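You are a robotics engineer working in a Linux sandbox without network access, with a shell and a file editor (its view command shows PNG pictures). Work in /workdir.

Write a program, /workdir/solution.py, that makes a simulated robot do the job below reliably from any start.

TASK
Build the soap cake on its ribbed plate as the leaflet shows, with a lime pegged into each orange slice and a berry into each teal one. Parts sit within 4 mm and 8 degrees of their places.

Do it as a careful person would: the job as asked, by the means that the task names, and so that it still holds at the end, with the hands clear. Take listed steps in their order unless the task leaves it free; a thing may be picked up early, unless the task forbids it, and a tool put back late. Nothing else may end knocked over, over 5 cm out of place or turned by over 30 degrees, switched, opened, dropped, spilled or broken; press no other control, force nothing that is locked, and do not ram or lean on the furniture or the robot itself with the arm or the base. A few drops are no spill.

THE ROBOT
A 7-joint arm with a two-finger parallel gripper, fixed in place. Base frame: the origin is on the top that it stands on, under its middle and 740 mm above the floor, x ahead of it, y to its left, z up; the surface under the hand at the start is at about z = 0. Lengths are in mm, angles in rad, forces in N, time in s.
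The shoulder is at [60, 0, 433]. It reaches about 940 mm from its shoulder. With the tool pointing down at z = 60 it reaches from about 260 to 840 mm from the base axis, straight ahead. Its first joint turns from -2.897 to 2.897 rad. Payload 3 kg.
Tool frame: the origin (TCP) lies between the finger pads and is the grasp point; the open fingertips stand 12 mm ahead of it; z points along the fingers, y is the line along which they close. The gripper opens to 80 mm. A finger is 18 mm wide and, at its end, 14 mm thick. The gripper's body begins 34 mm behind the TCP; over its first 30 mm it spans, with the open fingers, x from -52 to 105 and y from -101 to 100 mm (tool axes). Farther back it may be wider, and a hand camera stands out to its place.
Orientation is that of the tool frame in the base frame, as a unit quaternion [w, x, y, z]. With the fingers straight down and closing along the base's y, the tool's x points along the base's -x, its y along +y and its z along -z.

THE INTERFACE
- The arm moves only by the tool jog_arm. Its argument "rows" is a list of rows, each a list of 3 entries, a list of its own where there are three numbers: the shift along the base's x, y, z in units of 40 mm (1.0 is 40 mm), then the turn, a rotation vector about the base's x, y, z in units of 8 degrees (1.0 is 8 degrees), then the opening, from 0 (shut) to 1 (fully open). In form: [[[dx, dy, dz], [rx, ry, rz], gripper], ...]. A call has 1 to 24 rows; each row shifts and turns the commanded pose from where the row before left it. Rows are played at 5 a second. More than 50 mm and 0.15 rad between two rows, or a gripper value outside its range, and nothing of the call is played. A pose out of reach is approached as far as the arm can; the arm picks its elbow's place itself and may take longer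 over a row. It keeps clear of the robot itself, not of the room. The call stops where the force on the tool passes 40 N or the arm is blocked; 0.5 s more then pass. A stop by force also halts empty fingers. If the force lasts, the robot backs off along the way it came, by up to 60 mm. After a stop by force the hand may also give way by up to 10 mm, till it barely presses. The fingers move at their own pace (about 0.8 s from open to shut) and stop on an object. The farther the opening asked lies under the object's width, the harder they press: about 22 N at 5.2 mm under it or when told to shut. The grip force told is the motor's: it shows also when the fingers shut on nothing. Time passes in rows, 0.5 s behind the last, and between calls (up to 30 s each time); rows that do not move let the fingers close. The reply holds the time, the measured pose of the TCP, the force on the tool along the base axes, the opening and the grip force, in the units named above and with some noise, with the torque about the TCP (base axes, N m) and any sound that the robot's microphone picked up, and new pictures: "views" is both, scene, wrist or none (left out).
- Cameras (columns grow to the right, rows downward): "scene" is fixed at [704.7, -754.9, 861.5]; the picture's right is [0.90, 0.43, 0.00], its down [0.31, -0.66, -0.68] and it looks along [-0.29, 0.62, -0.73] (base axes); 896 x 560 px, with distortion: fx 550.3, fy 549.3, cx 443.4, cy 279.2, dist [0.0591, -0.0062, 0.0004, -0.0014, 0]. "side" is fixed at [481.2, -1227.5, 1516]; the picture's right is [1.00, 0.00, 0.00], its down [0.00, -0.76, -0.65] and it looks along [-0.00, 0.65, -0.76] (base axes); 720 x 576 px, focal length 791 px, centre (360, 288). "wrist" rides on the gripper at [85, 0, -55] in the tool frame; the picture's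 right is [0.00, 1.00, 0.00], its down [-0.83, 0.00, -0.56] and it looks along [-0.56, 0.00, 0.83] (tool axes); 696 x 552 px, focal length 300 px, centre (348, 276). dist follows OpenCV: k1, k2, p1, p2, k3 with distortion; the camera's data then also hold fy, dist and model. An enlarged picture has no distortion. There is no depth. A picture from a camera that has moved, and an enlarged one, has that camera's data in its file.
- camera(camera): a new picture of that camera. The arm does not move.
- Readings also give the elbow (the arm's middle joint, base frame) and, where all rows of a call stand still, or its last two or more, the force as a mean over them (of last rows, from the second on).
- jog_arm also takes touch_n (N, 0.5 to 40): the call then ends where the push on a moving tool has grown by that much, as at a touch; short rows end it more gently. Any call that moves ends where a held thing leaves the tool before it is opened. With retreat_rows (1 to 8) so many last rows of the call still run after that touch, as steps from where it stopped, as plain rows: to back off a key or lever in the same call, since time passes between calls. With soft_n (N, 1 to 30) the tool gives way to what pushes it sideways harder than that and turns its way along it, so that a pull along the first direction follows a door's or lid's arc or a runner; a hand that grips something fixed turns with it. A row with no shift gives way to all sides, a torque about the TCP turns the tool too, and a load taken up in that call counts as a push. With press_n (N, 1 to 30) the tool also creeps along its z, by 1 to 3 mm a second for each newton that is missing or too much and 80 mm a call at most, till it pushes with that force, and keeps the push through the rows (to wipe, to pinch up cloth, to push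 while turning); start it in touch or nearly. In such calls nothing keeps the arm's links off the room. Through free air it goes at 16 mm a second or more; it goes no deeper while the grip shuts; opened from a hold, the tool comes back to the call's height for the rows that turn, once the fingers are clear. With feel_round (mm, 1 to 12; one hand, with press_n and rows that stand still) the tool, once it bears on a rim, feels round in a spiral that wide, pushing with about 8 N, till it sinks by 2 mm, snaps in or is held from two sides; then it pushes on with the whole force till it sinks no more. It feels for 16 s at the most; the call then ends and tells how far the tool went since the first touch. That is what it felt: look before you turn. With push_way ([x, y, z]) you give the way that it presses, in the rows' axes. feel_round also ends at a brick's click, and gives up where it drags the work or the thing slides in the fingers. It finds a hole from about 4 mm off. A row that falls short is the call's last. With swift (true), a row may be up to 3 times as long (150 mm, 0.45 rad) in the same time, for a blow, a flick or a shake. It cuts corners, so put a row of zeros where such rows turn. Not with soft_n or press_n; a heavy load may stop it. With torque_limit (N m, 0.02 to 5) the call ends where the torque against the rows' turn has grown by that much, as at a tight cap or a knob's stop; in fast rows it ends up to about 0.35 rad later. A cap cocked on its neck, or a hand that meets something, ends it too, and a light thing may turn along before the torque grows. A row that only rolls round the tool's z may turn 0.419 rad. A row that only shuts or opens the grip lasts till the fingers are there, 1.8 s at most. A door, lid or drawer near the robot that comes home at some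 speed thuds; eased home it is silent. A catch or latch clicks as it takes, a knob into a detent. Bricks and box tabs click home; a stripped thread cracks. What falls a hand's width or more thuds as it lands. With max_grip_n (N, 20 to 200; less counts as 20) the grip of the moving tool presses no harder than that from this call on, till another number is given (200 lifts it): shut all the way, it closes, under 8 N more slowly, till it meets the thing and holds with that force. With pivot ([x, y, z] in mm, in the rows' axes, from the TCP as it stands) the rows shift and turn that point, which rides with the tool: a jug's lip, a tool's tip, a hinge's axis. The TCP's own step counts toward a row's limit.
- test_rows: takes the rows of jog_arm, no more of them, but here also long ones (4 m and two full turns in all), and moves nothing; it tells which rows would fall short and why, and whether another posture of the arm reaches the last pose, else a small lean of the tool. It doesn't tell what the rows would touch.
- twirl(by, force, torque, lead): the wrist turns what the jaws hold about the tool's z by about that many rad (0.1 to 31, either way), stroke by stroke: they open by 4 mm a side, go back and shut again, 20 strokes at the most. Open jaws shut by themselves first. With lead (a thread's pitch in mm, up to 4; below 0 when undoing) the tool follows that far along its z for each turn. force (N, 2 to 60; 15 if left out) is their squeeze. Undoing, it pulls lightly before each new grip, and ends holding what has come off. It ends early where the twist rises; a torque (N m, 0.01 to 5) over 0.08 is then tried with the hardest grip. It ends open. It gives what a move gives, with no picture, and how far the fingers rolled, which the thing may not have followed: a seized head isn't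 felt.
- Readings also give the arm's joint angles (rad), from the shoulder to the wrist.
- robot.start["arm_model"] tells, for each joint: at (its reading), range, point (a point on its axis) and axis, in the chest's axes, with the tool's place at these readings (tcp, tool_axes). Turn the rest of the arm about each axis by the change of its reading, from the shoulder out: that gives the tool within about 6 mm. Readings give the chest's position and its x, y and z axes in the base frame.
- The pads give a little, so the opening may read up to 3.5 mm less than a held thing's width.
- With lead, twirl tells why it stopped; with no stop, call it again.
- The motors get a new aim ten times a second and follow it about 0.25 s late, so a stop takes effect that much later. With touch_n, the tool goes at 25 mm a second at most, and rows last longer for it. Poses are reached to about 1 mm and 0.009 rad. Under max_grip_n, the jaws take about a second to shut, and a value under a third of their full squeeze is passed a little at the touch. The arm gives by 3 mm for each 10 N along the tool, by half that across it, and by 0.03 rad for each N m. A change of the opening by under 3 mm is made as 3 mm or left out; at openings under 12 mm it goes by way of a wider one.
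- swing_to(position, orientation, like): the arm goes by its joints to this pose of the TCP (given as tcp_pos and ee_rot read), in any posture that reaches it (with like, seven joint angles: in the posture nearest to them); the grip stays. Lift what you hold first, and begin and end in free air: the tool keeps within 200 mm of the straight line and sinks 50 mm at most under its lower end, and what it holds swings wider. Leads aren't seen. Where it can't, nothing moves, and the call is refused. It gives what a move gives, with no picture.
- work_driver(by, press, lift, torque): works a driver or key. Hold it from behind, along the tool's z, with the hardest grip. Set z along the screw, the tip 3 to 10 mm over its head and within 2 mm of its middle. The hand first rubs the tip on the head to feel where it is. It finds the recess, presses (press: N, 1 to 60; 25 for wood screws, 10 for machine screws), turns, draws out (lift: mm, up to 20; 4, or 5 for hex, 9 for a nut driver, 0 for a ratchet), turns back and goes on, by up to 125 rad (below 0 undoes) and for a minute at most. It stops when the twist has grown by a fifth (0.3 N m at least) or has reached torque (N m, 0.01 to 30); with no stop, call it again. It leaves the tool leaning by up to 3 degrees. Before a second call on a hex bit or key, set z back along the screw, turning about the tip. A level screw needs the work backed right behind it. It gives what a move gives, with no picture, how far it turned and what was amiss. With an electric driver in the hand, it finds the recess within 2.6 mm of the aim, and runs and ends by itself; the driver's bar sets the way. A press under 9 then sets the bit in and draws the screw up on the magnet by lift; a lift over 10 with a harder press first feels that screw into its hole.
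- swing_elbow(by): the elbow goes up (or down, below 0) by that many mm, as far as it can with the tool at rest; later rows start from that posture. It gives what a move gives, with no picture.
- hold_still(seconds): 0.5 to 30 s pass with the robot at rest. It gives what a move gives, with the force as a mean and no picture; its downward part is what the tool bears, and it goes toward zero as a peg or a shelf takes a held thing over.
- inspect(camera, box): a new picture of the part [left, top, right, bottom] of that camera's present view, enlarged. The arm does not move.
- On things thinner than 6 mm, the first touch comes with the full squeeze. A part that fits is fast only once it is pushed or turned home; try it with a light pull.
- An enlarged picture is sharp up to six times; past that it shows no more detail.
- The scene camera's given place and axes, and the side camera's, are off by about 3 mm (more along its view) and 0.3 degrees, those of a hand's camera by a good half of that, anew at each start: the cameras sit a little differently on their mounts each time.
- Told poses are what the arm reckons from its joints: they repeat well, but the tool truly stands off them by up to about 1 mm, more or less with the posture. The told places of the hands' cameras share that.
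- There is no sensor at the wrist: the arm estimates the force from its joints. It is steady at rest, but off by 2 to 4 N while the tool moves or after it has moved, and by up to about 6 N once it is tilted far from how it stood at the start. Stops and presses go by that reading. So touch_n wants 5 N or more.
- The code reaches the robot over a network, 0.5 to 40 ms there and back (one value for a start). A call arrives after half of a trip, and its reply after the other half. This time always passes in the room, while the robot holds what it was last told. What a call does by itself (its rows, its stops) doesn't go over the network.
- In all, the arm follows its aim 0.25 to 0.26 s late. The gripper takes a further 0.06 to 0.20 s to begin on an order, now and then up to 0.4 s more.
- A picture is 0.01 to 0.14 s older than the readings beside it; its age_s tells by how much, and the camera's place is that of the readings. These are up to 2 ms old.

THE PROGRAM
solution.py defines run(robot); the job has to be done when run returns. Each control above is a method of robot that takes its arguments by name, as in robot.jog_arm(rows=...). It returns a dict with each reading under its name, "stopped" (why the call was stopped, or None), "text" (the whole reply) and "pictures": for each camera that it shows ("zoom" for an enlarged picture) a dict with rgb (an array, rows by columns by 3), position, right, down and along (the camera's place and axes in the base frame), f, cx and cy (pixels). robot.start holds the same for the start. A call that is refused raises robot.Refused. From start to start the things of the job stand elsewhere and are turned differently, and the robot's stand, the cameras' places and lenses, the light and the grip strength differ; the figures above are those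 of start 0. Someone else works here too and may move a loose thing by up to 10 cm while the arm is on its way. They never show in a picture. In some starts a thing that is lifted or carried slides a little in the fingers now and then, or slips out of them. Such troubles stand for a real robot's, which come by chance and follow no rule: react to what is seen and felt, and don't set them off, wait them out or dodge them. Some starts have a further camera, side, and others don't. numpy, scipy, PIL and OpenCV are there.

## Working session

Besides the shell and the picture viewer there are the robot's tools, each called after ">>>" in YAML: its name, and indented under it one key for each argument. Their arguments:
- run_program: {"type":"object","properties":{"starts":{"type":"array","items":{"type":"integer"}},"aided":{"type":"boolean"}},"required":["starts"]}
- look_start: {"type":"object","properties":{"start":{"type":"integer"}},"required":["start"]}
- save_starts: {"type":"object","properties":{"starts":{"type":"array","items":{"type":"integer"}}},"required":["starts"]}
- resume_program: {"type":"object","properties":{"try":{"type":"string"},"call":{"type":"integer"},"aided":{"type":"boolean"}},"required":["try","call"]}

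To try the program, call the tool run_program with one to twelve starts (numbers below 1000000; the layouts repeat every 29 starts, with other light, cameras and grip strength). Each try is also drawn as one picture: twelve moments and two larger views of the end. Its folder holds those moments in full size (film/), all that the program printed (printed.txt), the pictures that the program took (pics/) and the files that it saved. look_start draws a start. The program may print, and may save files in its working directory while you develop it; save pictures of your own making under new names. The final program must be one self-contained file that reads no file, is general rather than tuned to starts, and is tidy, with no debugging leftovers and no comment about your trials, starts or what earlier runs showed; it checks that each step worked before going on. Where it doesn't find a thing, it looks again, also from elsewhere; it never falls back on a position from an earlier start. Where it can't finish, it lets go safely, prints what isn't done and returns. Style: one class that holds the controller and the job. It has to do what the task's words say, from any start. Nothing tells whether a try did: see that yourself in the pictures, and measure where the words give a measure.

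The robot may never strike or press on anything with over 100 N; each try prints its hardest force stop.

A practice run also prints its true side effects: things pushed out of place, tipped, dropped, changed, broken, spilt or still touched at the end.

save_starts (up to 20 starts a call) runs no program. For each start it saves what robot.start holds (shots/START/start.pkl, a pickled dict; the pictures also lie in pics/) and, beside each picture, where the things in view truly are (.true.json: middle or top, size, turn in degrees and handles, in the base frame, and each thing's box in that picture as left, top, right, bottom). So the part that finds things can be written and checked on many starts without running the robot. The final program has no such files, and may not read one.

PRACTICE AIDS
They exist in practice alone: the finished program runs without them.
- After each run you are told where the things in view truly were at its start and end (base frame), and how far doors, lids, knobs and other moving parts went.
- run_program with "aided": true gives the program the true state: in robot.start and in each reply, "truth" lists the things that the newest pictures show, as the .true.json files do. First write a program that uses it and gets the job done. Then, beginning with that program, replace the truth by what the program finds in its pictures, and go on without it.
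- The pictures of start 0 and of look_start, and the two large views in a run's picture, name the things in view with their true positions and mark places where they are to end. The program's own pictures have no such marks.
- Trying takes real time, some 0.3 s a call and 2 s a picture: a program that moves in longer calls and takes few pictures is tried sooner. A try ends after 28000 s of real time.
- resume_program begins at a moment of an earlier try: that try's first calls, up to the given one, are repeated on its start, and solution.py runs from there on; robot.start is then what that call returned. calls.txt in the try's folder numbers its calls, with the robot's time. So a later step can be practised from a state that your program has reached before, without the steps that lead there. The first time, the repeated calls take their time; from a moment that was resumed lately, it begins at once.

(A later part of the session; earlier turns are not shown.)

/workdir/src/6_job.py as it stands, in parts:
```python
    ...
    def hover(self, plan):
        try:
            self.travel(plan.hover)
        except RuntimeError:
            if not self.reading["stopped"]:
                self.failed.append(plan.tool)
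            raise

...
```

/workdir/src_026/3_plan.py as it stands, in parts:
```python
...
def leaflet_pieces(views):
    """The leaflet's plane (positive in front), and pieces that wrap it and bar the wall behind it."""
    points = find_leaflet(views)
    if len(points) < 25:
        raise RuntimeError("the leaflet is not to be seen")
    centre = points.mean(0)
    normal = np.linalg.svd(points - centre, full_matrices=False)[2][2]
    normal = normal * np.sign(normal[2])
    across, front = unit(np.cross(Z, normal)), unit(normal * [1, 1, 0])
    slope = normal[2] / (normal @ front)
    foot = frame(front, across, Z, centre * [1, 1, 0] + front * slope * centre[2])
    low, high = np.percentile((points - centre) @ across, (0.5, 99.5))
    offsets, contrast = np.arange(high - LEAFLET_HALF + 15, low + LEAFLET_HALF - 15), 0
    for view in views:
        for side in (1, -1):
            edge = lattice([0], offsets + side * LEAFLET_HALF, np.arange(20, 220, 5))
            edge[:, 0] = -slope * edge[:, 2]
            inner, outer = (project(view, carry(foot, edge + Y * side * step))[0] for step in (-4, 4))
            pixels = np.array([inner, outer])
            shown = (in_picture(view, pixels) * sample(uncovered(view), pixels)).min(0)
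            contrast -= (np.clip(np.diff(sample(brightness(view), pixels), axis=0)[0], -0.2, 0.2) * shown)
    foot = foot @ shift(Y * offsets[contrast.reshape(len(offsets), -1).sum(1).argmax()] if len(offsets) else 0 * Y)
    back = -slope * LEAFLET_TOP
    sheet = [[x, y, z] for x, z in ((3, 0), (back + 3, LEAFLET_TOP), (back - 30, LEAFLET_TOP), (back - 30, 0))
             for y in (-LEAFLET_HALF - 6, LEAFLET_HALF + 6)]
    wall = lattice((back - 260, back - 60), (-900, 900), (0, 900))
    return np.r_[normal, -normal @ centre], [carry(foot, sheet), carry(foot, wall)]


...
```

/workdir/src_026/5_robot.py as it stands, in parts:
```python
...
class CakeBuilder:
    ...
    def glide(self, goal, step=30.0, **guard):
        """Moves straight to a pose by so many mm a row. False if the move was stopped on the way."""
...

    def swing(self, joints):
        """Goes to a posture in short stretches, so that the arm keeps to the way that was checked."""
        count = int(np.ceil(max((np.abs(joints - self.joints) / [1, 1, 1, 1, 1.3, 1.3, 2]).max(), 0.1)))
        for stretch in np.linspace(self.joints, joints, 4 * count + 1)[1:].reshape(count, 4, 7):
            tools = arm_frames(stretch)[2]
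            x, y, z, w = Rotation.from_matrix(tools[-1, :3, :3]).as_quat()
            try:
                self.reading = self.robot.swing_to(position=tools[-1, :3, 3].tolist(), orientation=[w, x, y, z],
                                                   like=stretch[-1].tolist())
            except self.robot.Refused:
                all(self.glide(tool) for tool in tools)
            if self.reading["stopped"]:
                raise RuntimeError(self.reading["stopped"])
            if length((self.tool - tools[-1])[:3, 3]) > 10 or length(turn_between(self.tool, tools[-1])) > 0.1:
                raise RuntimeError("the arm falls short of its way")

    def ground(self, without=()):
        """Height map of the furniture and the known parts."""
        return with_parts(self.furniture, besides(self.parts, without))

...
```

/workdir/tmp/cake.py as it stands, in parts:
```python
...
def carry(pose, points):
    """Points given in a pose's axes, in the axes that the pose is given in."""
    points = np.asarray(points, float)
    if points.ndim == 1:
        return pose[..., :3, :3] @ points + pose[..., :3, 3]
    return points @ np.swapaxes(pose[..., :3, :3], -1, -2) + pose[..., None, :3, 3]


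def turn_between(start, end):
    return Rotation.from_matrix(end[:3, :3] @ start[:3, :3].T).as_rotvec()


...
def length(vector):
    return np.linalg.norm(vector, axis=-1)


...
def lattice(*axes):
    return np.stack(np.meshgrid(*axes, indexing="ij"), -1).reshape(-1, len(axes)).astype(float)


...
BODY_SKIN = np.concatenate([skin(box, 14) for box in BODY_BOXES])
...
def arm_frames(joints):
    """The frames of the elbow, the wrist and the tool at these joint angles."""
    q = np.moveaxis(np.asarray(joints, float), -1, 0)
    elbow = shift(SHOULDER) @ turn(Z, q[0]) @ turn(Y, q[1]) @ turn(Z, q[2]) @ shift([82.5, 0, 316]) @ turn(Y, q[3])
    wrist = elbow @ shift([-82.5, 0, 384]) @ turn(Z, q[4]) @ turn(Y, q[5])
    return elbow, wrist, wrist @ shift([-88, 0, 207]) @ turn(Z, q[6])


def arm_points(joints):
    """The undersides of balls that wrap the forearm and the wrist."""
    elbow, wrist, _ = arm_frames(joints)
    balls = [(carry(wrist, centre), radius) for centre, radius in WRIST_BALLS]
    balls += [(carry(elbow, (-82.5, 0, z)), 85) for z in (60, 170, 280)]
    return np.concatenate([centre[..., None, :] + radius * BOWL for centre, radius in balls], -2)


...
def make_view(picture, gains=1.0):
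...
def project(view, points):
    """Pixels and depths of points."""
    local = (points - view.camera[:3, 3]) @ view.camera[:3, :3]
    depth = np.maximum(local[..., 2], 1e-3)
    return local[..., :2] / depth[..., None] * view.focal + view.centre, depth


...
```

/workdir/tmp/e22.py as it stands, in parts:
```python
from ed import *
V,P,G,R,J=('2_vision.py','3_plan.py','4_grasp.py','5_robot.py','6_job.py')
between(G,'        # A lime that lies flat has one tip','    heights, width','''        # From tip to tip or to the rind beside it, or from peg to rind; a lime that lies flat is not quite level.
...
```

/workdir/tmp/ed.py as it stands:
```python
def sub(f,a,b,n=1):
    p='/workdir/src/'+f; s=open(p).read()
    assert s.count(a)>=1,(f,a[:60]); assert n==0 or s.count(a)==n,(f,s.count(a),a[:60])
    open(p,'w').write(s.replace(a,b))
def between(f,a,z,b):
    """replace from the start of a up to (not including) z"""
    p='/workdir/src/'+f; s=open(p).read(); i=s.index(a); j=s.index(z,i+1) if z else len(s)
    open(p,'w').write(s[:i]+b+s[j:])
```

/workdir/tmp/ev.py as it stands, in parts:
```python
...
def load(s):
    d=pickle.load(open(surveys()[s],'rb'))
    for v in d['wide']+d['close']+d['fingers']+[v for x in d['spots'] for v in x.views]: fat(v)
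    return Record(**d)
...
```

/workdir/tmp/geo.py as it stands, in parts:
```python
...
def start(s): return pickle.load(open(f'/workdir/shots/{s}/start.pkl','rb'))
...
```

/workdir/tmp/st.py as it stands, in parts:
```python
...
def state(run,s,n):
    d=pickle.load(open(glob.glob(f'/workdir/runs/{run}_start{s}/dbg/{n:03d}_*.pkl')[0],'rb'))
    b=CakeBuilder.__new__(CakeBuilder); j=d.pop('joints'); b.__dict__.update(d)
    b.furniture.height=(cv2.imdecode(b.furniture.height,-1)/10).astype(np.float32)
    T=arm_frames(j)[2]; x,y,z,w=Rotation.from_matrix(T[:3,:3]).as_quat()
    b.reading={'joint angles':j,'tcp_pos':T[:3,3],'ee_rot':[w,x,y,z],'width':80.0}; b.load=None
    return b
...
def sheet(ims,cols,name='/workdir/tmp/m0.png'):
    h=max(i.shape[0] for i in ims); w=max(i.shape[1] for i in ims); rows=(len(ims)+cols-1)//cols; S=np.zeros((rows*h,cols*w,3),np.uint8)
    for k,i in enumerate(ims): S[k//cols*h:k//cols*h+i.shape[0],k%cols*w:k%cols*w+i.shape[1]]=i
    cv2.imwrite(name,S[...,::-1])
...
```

View /workdir/tmp/m0.png

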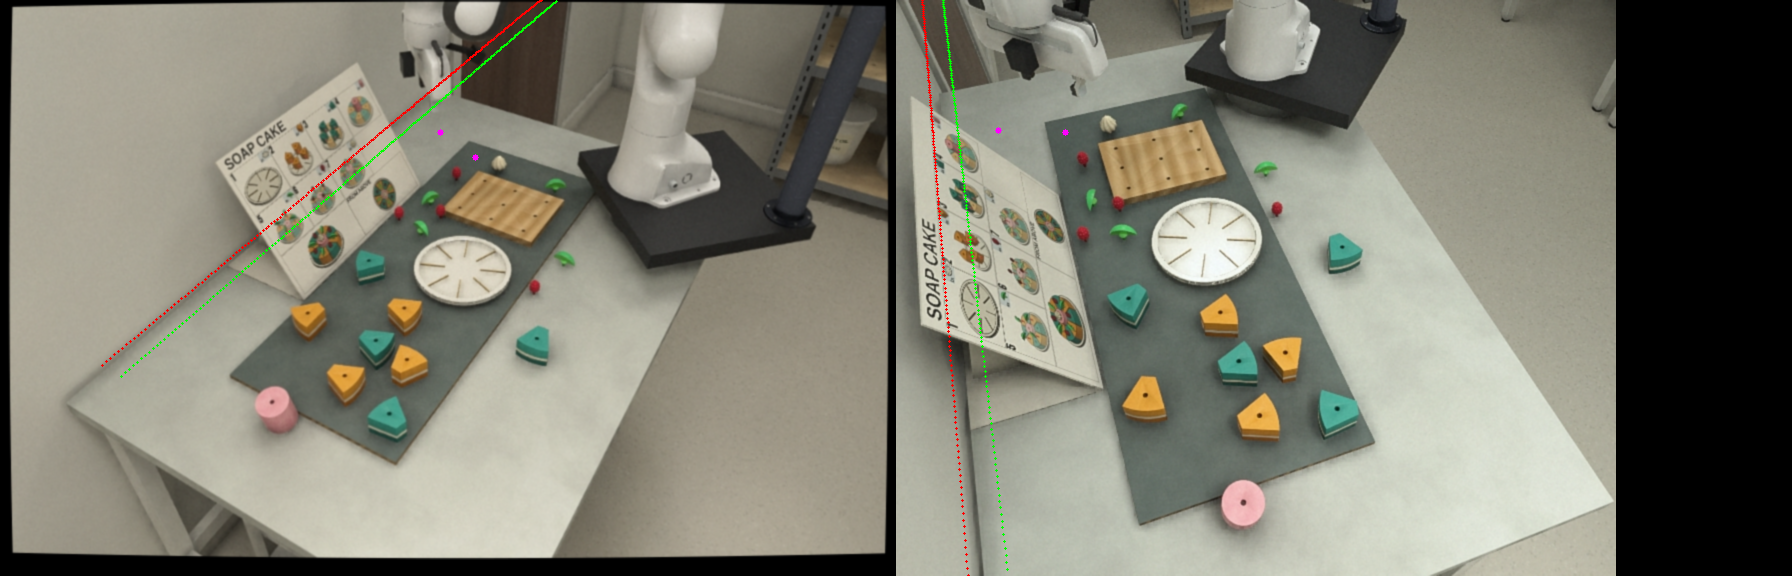

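```bash
cd /workdir && cat > tmp/q13.py <<'E'
import sys; sys.path.insert(0,'tmp')
from st import *
b=state('026',130,167)
S=pickle.load(open('shots/14/start.pkl','rb'))
H=b.furniture.height; o=b.furniture.origin
m=((H>26)&(H<400)).astype(np.uint8); m[(np.indices(H.shape).transpose(1,2,0)+o-b.plate[:2,3]).__pow__(2).sum(-1)<100**2]=0
edge=np.argwhere(m-cv2.erode(m,np.ones((3,3),np.uint8)))
P=np.c_[edge+o,H[edge[:,0],edge[:,1]]]
q=np.array([-0.939, 0.815, 0.002, 1.817, 0.143, 1.557, 0.112])
hand=carry(arm_frames(q)[2],BODY_SKIN)
ims=[]
for name in S['pictures']:
    if name=='wrist': continue
    v=make_view(S['pictures'][name]); im=v.image.copy()
    for p in project(v,P[::5])[0]: cv2.circle(im,(int(p[0]),int(p[1])),1,(255,0,0),-1)
    for p in project(v,hand)[0]: im[int(np.clip(p[1],0,500)),int(np.clip(p[0],0,700))]=(0,0,255)
    ims.append(cv2.resize(im[:400,150:650] if name=='scene' else im[:400,:400],None,fx=1.6,fy=1.6))
sheet(ims,2)
print(np.round(P[length(P[:,None]-hand).min(1).argmin()]),length(P[:,None]-hand).min())
E
python tmp/q13.py
```

```text
[ 550. -451.  121.] 77.27662151479875
```

View /workdir/tmp/m0.png

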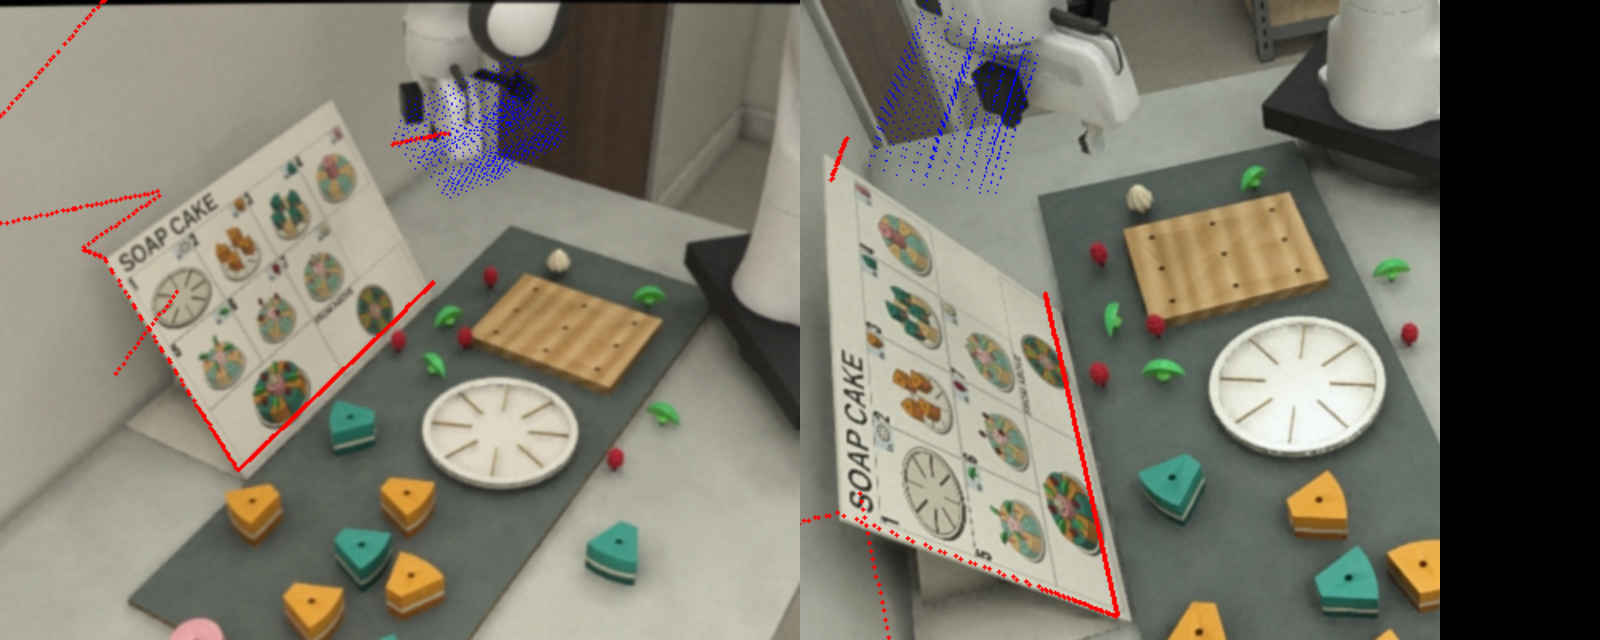

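```bash
cd /workdir && cp -r src src_026b 2>/dev/null; cat > tmp/e1.py <<'E'
import sys; sys.path.insert(0,'/workdir/tmp')
from ed import *
sub('3_plan.py',"lattice((back - 260, back - 60), (-900, 900), (0, 900))","lattice((back - 260, back - 30), (-900, 900), (0, 900))")
between('5_robot.py','    def swing(self, joints):','    def ground(self, without=()):','''    def swing_along(self, stretch):
        """Goes to the last of a few postures, by the joints or, if that is refused, by their tool poses."""
        tools = arm_frames(stretch)[2]
        x, y, z, w = Rotation.from_matrix(tools[-1, :3, :3]).as_quat()
        try:
            self.reading = self.robot.swing_to(position=tools[-1, :3, 3].tolist(), orientation=[w, x, y, z],
                                               like=stretch[-1].tolist())
        except self.robot.Refused:
            all(self.glide(tool) for tool in tools)
        return length((self.tool - tools[-1])[:3, 3]) < 10 and length(turn_between(self.tool, tools[-1])) < 0.1

    def swing(self, joints):
        """Goes to a posture in short stretches, so that the arm keeps to the way that was checked."""
        count = int(np.ceil(max((np.abs(joints - self.joints) / [1, 1, 1, 1, 1.3, 1.3, 2]).max(), 0.1)))
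        for stretch in np.linspace(self.joints, joints, 4 * count + 1)[1:].reshape(count, 4, 7):
            start = self.joints
            arrived, reason = self.swing_along(stretch), self.reading["stopped"]
            if reason and not self.load_lost():
                self.swing_along(np.linspace(self.joints, start, 4))
            if reason or not arrived:
                raise RuntimeError(reason or "the arm falls short of its way")

    def load_lost(self):
        return "left the tool" in (self.reading["stopped"] or "")

''')
sub('6_job.py','''            if not self.reading["stopped"]:
                self.failed.append(plan.tool)''','''            if not self.load_lost():
                self.failed.append(plan.tool)''')
E
cat tmp/ed.py; python tmp/e1.py; sh tmp/build.sh; grep -n "def ground" -A3 src/5_robot.py; python tmp/lg.py 026 120 123 137 | cut -c1-220
```

```text
def sub(f,a,b,n=1):
    p='/workdir/src/'+f; s=open(p).read()
    assert s.count(a)>=1,(f,a[:60]); assert n==0 or s.count(a)==n,(f,s.count(a),a[:60])
    open(p,'w').write(s.replace(a,b))
def between(f,a,z,b):
    """replace from the start of a up to (not including) z"""
    p='/workdir/src/'+f; s=open(p).read(); i=s.index(a); j=s.index(z,i+1) if z else len(s)
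    open(p,'w').write(s[:i]+b+s[j:])
72:    def ground(self, without=()):
73-        """Height map of the furniture and the known parts."""
74-        return with_parts(self.furniture, besides(self.parts, without))
75-
== 026_start120
 287 PICK teal [837.2 294. 29.5] t0 h109 cost 3.6 w53/79 [833. 293. 51.] lean 30 cam 30 sl 0 -> [500. 66. 25.] t0 l30 1s #43 call 249
   307 fit check_load teal #45 d [-1.6 -0.4 -0.1] r [-0.3 -5.9 -0.3] sup 0.68
 508 PICK lime [223.1 -70.1 15.3] t96 h14 cost 4.5 w31/57 [227. -65. 26.] lean 21 cam 21 sl 2 -> [ 361. -289. 18.] t94 l28 10s #85 call 411
   525 REFUSED swing_to it found no way there; nothing moved [1.82, 0.9, -1.8, 2.81, 0.18, 1.17, -0.18] [2.49, 1.21, -2.65, 2.96, 0.15, 1.56, -1.12]
   550 SEARCH [240. -74. 17.] {'lime': 1}
   579 rec lime [ 256.2 -146.5 15.5] t98 h-23 sup 1.00 n3 #87
   579 ### Setback: the fingers missed a lime part.
 579 PICK lime [ 256.2 -146.5 15.5] t98 h-23 cost 2.2 w46/72 [ 257. -146. 24.] lean 7 cam 7 sl -1 -> [617. 333. 18.] t94 l12 11s #88 call 454
   636 rec lime [605.5 321.7 15.9] t98 h18 sup 1.04 n3 #92
 767 PICK lime [235.5 17.8 25.1] t0 h-143 cost 1.6 w13/39 [239. 13. 40.] lean 23 cam 23 sl 0 -> [460. 164. 52.] t0 l22 1s #117 call 601
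   796 REFUSED swing_to it found no way there; nothing moved [-1.13, 0.78, 1.04, 2.75, 2.13, -0.46, -1.34] [-1.86, 1.08, 1.74, 2.85, 0.91, 0.57, 0.01]
   802 REFUSED swing_to it found no way there; nothing moved [-1.47, 1.72, 1.61, 2.38, 2.71, -0.56, -2.05] [-2.6, 1.37, 2.44, 2.96, -0.3, 1.6, 1.35]
   806 ### Setback: the arm falls short of its way.
   823 hole measure_holes #122 None
 1002 PICK cream [ 447.3 -192.8 30.5] t0 h-0 cost 0.2 w32/58 [ 447. -193. 34.] lean 0 cam -0 sl -0 -> [500. 122. 70.] t0 l0 1s #166 call 776
   1051 ### The cake is complete.
== 026_start123
 116 PICK berry [ 370.7 -371.4 18.7] t91 h111 cost 1.6 w20/28 [ 371. -380. 27.] lean 1 cam 1 sl -0 -> [ 411. -215. 19.] t91 l1 1s #19 call 132
   174 rec berry [ 428.5 -215.1 18.6] t90 h-140 sup 1.01 n3 #23
 329 PICK teal [ 124.4 -183. 24.6] t11 h179 cost 3.3 w53/79 [ 121. -185. 43.] lean 19 cam 15 sl 11 -> [ 228. -349. 25.] t0 l15 3s #48 call 288
   352 fit check_load teal #50 d [0.8 0.1 2. ] r [-0.2 -3.3 0. ] sup 0.84
   357 REFUSED swing_to it found no way there; nothing moved [-1.91, 0.4, 0.52, 2.33, 2.16, -0.48, -2.08] [-0.95, 0.48, -0.11, 2.46, 1.2, -0.16, -1.88]
   363 REFUSED swing_to it found no way there; nothing moved [-1.5, 0.56, 0.45, 2.33, 1.57, -0.4, -2.39] [0.01, 0.55, -0.73, 2.6, 0.24, 0.16, -1.68]
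   369 ### Setback: the arm falls short of its way.
   370 REFUSED swing_to it found no way there; nothing moved [-1.0, 0.66, 0.31, 2.13, 2.15, -0.57, -3.65] [-1.08, 0.42, 0.26, 2.37, 1.66, -0.2, -2.21]
   376 REFUSED swing_to it found no way there; nothing moved [-1.03, 0.45, 0.16, 2.2, 2.32, -0.21, -2.92] [-1.16, 0.18, 0.22, 2.62, 1.16, 0.17, -0.78]
       (x1 more)
 404 PICK teal [ 439.2 -346.7 29.3] t0 h34 cost 2.5 w53/63 [ 438. -345. 50.] lean 15 cam 15 sl -0 -> [ 228. -349. 25.] t0 l15 1s #54 call 345
   421 stopped jog_arm stopped in row 7: the held thing left the tool; the commanded pose is now the measured one [-0.8, -0.4, 1.0]
   428 SEARCH [ 438. -346. 129.] {'teal': 1}
   461 rec teal [ 425.6 -361.3 29. ] t0 h4 sup 0.75 n3 #56
   461 ### Setback: a teal part slipped out of the fingers.
 511 PICK teal [297.5 -55.2 28.1] t0 h180 cost 2.9 w53/79 [297. -55. 36.] lean 0 cam 0 sl -0 -> [ 308. -271. 25.] t0 l0 2s #67 call 418
   532 REFUSED swing_to it found no way there; nothing moved [-1.41, 0.4, 0.73, 2.89, -1.78, 0.27, -0.51] [-2.14, -0.45, 1.65, 2.8, -2.14, -0.53, 0.16]
   537 REFUSED swing_to it found no way there; nothing moved [-2.15, -0.4, 1.67, 2.79, -2.2, -0.5, 0.22] [-1.53, -0.03, 0.85, 2.77, -1.18, -0.22, 0.14]
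       (x3 more)
   580 ### Setback: the arm falls short of its way.
 580 PICK teal [221.6 85.5 28.4] t0 h154 cost 14.7 w62/80 [229. 93. 54.] lean 4 cam -4 sl -0 way [82. 36.] -> [ 308. -350. 25.] t0 l4 5s #73 call 474
   585 REFUSED swing_to it found no way there; nothing moved [-1.41, 0.24, 1.7, 3.03, -0.62, 0.5, 0.47] [-1.15, 0.34, 1.35, 2.95, -0.98, 0.45, -0.84]
   643 hole measure_holes #82 [-1.4 -1.7 -1.1]
 643 PICK core [468.6 -43.5 37.2] t0 h-0 cost 0.0 w54/80 [469. -44. 64.] lean 0 cam -0 sl 0 -> [ 268. -310. 25.] t0 l0 0s #86 call 518
   658 stopped jog_arm stopped in row 6: the held thing left the tool; the commanded pose is now the measured one [0.5, -0.6, -0.4]
   664 SEARCH [468. -44. 132.] {'core': 1}
   686 rec core [471.8 -54.7 37.9] t0 h-3 sup 1.01 n3 #88
   686 ### Setback: a core part slipped out of the fingers.
 768 PICK lime [ 238.4 -616. 28.3] t0 h-3 cost 0.0 w13/39 [ 238. -616. 45.] lean 0 cam 0 sl 0 -> [ 327. -311. 52.] t0 l0 1s #109 call 616
   794 descend [ 268. -250. 86.] lean 1 cam -1 sl -1 to -0.7 short 11.3 err [-0.2 0.6] 0.5deg F [0.1 1.6 3.8] STOP
 834 PICK lime [ 292.6 -531.2 27.8] t0 h90 cost 0.1 w13/39 [ 293. -531. 45.] lean 0 cam -0 sl -0 -> [ 209. -310. 52.] t0 l0 1s #122 call 674
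   858 descend [ 210. -310. 86.] lean 4 cam 4 sl 0 to -0.7 short 10.5 err [ 0.1 -0. ] 0.1deg F [-0.4 0.3 2.5] STOP
 885 PICK berry [ 428.5 -215.1 18.6] t90 h-140 cost 6.3 w20/28 [ 440. -215. 25.] lean 23 cam 23 sl -0 -> [ 226. -351. 52.] t0 l68 1s #138 call 717
   910 hole measure_holes #142 None
   920 fit confirm berry #143 d [0.3 0. 0.9] r [-0.1 0.5 3.9] sup 0.49
 1046 PICK cream [ 365.3 -682.1 31.1] t0 h8 cost 0.5 w32/58 [ 365. -682. 35.] lean 0 cam 0 sl 0 -> [ 268. -310. 70.] t0 l0 1s #171 call 838
   1098 ### The cake is complete.
== 026_start137
   62 REFUSED swing_to it found no way there; nothing moved [0.92, -0.04, -0.44, 2.48, -0.49, 0.77, -1.4] [1.86, -0.52, -1.32, 2.96, -1.06, 0.78, -3.17]
   144 rec lime [185.2 -25.4 40. ] t14 h0 sup 0.00 n3 #13
   144 survey 17 plate [465.2 86.6] corr [-1.4 2.1 0. ] gains [1.1 1.1 1.2]
   144 SEARCH [506. 47. 0.] {'lime': 1}
   184 rec lime [ 471.9 -130.7 16.6] t93 h118 sup 0.95 n3 #19
 184 PICK berry [404.4 -3.2 26.5] t180 h-175 cost 0.5 w20/30 [404. -3. 24.] lean 0 cam -0 sl -0 -> [ 440. -193. 42.] t180 l0 1s #20 call 172
   229 rec berry [ 438.4 -192.7 26.9] t179 h72 sup 0.82 n3 #24
 301 PICK orange [645.4 157.1 29. ] t0 h49 cost 0.1 w53/79 [645. 157. 37.] lean 0 cam -0 sl 0 -> [426. 47. 25.] t0 l0 1s #35 call 262
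   332 descend [426. 47. 53.] lean 0 cam 0 sl 0 to -0.7 short 3.3 err [ 0.9 -0.1] 0.3deg F [-0.2 0.4 1.7] STOP
 602 PICK lime [ 471.9 -130.7 16.6] t93 h118 cost 9.6 w46/56 [ 474. -131. 24.] lean 13 cam 13 sl 0 -> [424. 128. 53.] t15 l65 1s #92 call 484
   641 fit confirm lime #97 d [0.2 0. 0.3] r [1.2 0. 5.5] sup 0.84
 674 PICK lime [245.6 61.6 8. ] t85 h-25 cost 4.1 w32/58 [241. 64. 16.] lean 20 cam 20 sl 1 -> [570. 271. 18.] t94 l40 12s #104 call 540
   714 REFUSED swing_to it found no way there; nothing moved [-0.74, 0.79, 0.97, 2.71, 2.05, -0.45, -1.38] [-1.62, 0.98, 1.81, 2.83, 0.95, 0.53, -0.19]
   720 REFUSED swing_to it found no way there; nothing moved [-1.21, 1.65, 1.67, 2.37, 2.57, -0.56, -2.07] [-2.5, 1.17, 2.64, 2.94, -0.15, 1.51, 1.0]
   725 ### Setback: the arm falls short of its way.
   760 rec lime [569.6 286.3 16.1] t100 h-67 sup 0.96 n3 #109
 760 PICK lime [569.6 286.3 16.1] t100 h-67 cost 7.0 w46/72 [567. 289. 24.] lean 10 cam -10 sl -0 -> [424. 129. 53.] t10 l80 1s #110 call 596
   786 fit check_load lime #112 d [-0.9 0.1 0.5] r [-0.2 5.4 0.1] sup 0.97
 835 PICK lime [ 505.9 -143.2 25.5] t0 h97 cost 6.7 w17/23 [ 504. -143. 45.] lean 17 cam 17 sl -0 -> [507. 45. 53.] t0 l17 1s #122 call 655
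   864 hole measure_holes #126 None
 873 PICK lime [167.7 -36.7 16.5] t0 h-102 cost 15.7 w12/22 [191. -41. 29.] lean 20 cam -20 sl 0 way [23. -5.] -> [424. 129. 53.] t0 l20 2s #128 call 
   897 fit check_load lime #130 d [ 0.6 -0.1 -0.7] r [ 0.3 -0.6 -0.1] sup 0.44
   897 REFUSED swing_to it found no way there; nothing moved [0.45, 0.64, -0.88, 2.75, -2.21, -0.52, -1.14] [0.62, 0.16, -0.61, 2.78, -1.47, 0.07, 0.35]
   908 REFUSED swing_to it found no way there; nothing moved [0.73, -0.32, -0.29, 2.8, -0.7, 0.65, 1.81] [1.42, 0.5, -0.7, 2.78, 0.43, -0.04, 1.14]
 937 PICK berry [ 438.4 -192.7 26.9] t179 h72 cost 6.7 w20/34 [ 431. -198. 26.] lean 29 cam -29 sl -0 -> [ 336. -319. 17.] t86 l64 5s #143 call 732
   968 stopped swing_to the arm was blocked (hand on something outside); the commanded pose is now the measured one [-0.4, 0.2, -1.0]
   972 ### Setback: the arm was blocked (hand on something outside); the commanded pose is now the measured one.
   972 stopped swing_to the arm was blocked (hand on something outside); the commanded pose is now the measured one [-0.5, 0.5, -0.8]
   974 ### Setback: the arm was blocked (hand on something outside); the commanded pose is now the measured one.
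   974 stopped swing_to the arm was blocked (hand on something outside); the commanded pose is now the measured one [-0.7, 0.6, -0.1]
   976 ### Setback: the arm was blocked (hand on something outside); the commanded pose is now the measured one.
   976 stopped swing_to the arm was blocked; the commanded pose is now the measured one [-0.7, 0.0, -0.3]
   979 ### Setback: the arm was blocked; the commanded pose is now the measured one.
   1003 rec berry [ 321.5 -311.6 19.2] t90 h11 sup 1.00 n3 #151
 1003 PICK berry [ 321.5 -311.6 19.2] t90 h11 cost 3.7 w20/46 [ 317. -307. 25.] lean 8 cam -8 sl 0 -> [465. 145. 53.] t5 l78 1s #152 call 783
   1025 fit check_load berry #154 d [ 0. -0.1 0.2] r [0. 0.4 0. ] sup 0.32
 1166 PICK cream [ 249.2 -209.3 30.9] t0 h2 cost 0.5 w32/58 [ 249. -209. 34.] lean 0 cam 0 sl -0 -> [464. 86. 70.] t0 l0 1s #185 call 905
   1214 ### The cake is complete.
```

```bash
cd /workdir && python - <<'E'
import sys; sys.path.insert(0,'tmp')
from st import *
import json
for run,s,n in (('026',137,143),('026',130,167)):
    b=state(run,s,n); nn=b.leaflet[:3]*[1,1,0]; nn/=length(nn); a=np.cross(Z,nn)
    W=b.furniture.origin+np.argwhere(b.furniture.height>890); print(s,'wall',(W@nn[:2]).max(),nn,b.leaflet)
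    rows=[json.loads('['+l.replace('] [','],[')+']') for l in open(f'runs/{run}_start{s}/swings.txt')]
    k=0
    for r in rows:
        r=np.array(r); T1,T2=arm_frames(r[1])[2],arm_frames(r[2])[2]
        if length((T1-T2)[:3,3])>1.5 and k<5:
            k+=1
            H=carry(T2,BODY_SKIN); A=arm_points(r[2]); e,w,_=arm_frames(r[2])
            print(r[2],'short',(T1-T2)[:3,3],'tcp',T2[:3,3],'z',T2[:3,2],'x',T2[:3,0],'hand',(H@nn).min().round(),'arm',(A@nn).min().round(),'wrist',w[:3,3],'lat',(H@a).min().round(),(H@a).max().round(),'low',H[:,2].min().round())
E
```

```text
137 wall -711.424696397879 [-0.71  0.7   0.  ] [ -0.62   0.61   0.5  426.98]
[ 0.15 -0.5   0.06  2.61  0.04  1.06  0.18] short [-0.08 -1.57 -0.15] tcp [425.62  80.05 414.87] z [-0.03 -0.   -1.  ] x [-1.    0.    0.03] hand -341.0 arm -316.0 wrist [345.37  64.44 624.41] lat -464.0 -266.0 low 448.0
[0.36 0.2  0.08 2.38 0.09 0.58 1.15] short [-1.07  0.43 -1.58] tcp [512.55 219.71 236.53] z [-0.05  0.05 -1.  ] x [-0.7   0.71  0.07] hand -266.0 arm -310.0 wrist [439.85 177.79 445.21] lat -622.0 -414.0 low 269.0
[-0.11 -0.05  0.38  2.55 -0.07  0.76 -0.47] short [-1.52 -0.53 -0.49] tcp [470.17 105.79 276.47] z [-0.1  -0.09 -0.99] x [-0.7  -0.7   0.14] hand -362.0 arm -342.0 wrist [408.33  98.16 492.6 ] lat -470.0 -306.0 low 307.0
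[ 0.02  0.52 -0.06  1.92 -0.26  0.38 -2.91] short [-0.44  1.27 -0.98] tcp [750.46 -28.56 262.47] z [ 0.33 -0.14 -0.93] x [ 0.94 -0.01  0.34] hand -621.0 arm -554.0 wrist [600.1  -19.44 429.51] lat -595.0 -381.0 low 275.0
[ 0.5   0.84 -0.12  1.36 -0.59  0.37 -2.57] short [0.9  1.36 1.34] tcp [823.41 338.67 298.5 ] z [ 0.64 -0.   -0.77] x [0.71 0.37 0.59] hand -422.0 arm -392.0 wrist [651.5  267.7  425.01] lat -889.0 -668.0 low 289.0
130 wall -708.607268401135 [-0.71  0.71  0.  ] [ -0.62   0.62   0.49 428.61]
[ 0.1   1.4   0.76  0.73 -0.61  0.59 -3.44] short [-1.09  0.15 -1.67] tcp [873.32 372.58 231.29] z [ 0.42  0.42 -0.8 ] x [0.57 0.57 0.59] hand -460.0 arm -454.0 wrist [720.26 256.14 347.94] lat -940.0 -752.0 low 234.0
[ 0.11  0.61 -0.04  2.09  0.06  0.44 -1.29] short [-0.03  1.51  0.58] tcp [635.94  37.09 125.52] z [ 0. -0. -1.] x [-0.25 -0.97  0.  ] hand -525.0 arm -480.0 wrist [546.99  35.02 332.1 ] lat -556.0 -376.0 low 159.0
[-0.94  0.78  0.01  1.87  0.15  1.52  0.1 ] short [  6.98 -11.59  -2.37] tcp [ 322.54 -305.53  118.2 ] z [-0.38  0.77 -0.5 ] x [-0.21  0.46  0.86] hand -629.0 arm -671.0 wrist [ 376.08 -429.67  297.97] lat -102.0 123.0 low 94.0
[-0.94  0.81  0.    1.82  0.14  1.56  0.11] short [ 1.62 -2.09 -0.45] tcp [ 328.04 -314.85  116.12] z [-0.39  0.78 -0.49] x [-0.2   0.45  0.87] hand -640.0 arm -683.0 wrist [ 383.16 -439.95  294.73] lat -100.0 125.0 low 91.0
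[-0.94  0.81  0.    1.82  0.14  1.56  0.11] short [ 1.7  -2.52 -0.65] tcp [ 327.85 -314.54  116.39] z [-0.39  0.78 -0.49] x [-0.2   0.45  0.87] hand -640.0 arm -683.0 wrist [ 383.16 -439.95  294.73] lat -100.0 125.0 low 91.0
```

```bash
cd /workdir && python - <<'E'
import sys; sys.path.insert(0,'tmp')
from st import *
import json
for run,s,n in (('026',137,143),):
    b=state(run,s,n); nn=b.leaflet[:3]*[1,1,0]; nn/=length(nn); a=np.cross(Z,nn)
    rows=[json.loads('['+l.replace('] [','],[')+']') for l in open(f'runs/{run}_start{s}/swings.txt')]
    for r in rows:
        r=np.array(r); T1,T2=arm_frames(r[1])[2],arm_frames(r[2])[2]
        H=carry(T2,BODY_SKIN); A=arm_points(r[2]); e,w,_=arm_frames(r[2])
        if (A@nn).min()<-650:
            print(r[2],'short',(T1-T2)[:3,3],'tcp',T2[:3,3],'z',T2[:3,2],'x',T2[:3,0],'hand',(H@nn).min().round(),'arm',(A@nn).min().round(),'wrist',w[:3,3],'lat',(H@a).min().round(),(H@a).max().round(),'low',H[:,2].min().round())
print()
import glob
for d in sorted(glob.glob('runs/026_start*')):
    s=int(d.split('start')[1]); n=int(sorted(glob.glob(d+'/dbg/*state.pkl'))[0].split('/')[-1][:3]); b=state('026',s,n)
    nn=b.leaflet[:3]*[1,1,0]; nn/=length(nn)
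    W=b.furniture.origin+np.argwhere(b.furniture.height>890); wall=(W@nn[:2]).max()
    rows=np.array([json.loads('['+l.replace('] [','],[')+']') for l in open(d+'/swings.txt')])[:,2]
    print(s,round(wall),'arm',np.sort((arm_points(rows)@nn).min(1)-wall)[:6].round(),'hand',np.sort((carry(arm_frames(rows)[2],BODY_SKIN)@nn).min(1)-wall)[:6].round())
E
```

```text
[-0.91  0.64  0.07  1.89 -0.07  1.68 -0.03] short [ 2.16 -2.45  6.71] tcp [ 322.13 -305.05  193.07] z [-0.61  0.63 -0.48] x [-0.36  0.32  0.88] hand -605.0 arm -683.0 wrist [ 418.61 -406.23  369.27] lat -114.0 94.0 low 167.0
[-0.91  0.64  0.07  1.9  -0.07  1.68 -0.03] short [  2.03  -3.04 -74.64] tcp [ 322.68 -304.38  192.1 ] z [-0.61  0.63 -0.48] x [-0.36  0.32  0.88] hand -604.0 arm -682.0 wrist [ 419.22 -405.25  368.44] lat -116.0 93.0 low 166.0
[-0.91  0.64  0.07  1.9  -0.07  1.68 -0.03] short [  2.18  -2.95 -73.3 ] tcp [ 323.05 -304.75  191.68] z [-0.61  0.63 -0.48] x [-0.36  0.32  0.88] hand -605.0 arm -683.0 wrist [ 419.22 -405.25  368.44] lat -115.0 93.0 low 166.0
[-0.91  0.64  0.07  1.9  -0.07  1.66 -0.03] short [  1.36  -1.03 -79.11] tcp [ 323.45 -306.31  188.35] z [-0.6   0.63 -0.49] x [-0.37  0.33  0.87] hand -606.0 arm -683.0 wrist [ 418.09 -405.35  366.75] lat -114.0 94.0 low 163.0
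[-0.83  0.76 -0.01  1.92 -0.02  1.42 -0.04] short [-0.33  0.33 -0.03] tcp [ 325.28 -307.89  109.56] z [-0.56  0.59 -0.58] x [-0.41  0.4   0.82] hand -604.0 arm -674.0 wrist [ 408.48 -391.76  300.97] lat -114.0 94.0 low 91.0

116 -711 arm [124. 135. 154. 171. 173. 201.] hand [ 89. 116. 116. 130. 152. 162.]
119 -713 arm [143. 187. 187. 190. 204. 206.] hand [111. 135. 145. 152. 170. 171.]
120 -711 arm [170. 188. 200. 204. 207. 208.] hand [145. 145. 155. 174. 175. 180.]
122 -710 arm [167. 170. 183. 185. 192. 201.] hand [127. 129. 148. 150. 155. 171.]
123 -712 arm [125. 131. 134. 145. 151. 151.] hand [ 80.  90.  98. 102. 103. 105.]
127 -709 arm [110. 121. 149. 150. 175. 175.] hand [ 56.  87.  88. 115. 145. 145.]
129 -710 arm [121. 136. 159. 168. 173. 183.] hand [ 59. 104. 111. 134. 136. 161.]
130 -709 arm [25. 25. 25. 26. 26. 26.] hand [68. 68. 68. 68. 68. 69.]
131 -710 arm [122. 148. 151. 157. 174. 182.] hand [ 37.  54.  95. 122. 125. 143.]
134 -711 arm [124. 165. 181. 185. 189. 189.] hand [ 99. 103. 130. 140. 140. 146.]
135 -708 arm [147. 159. 172. 182. 183. 187.] hand [ 99. 121. 125. 130. 136. 139.]
137 -711 arm [ 29.  29.  29.  29.  37. 103.] hand [ 20.  90.  91.  99. 103. 106.]
```

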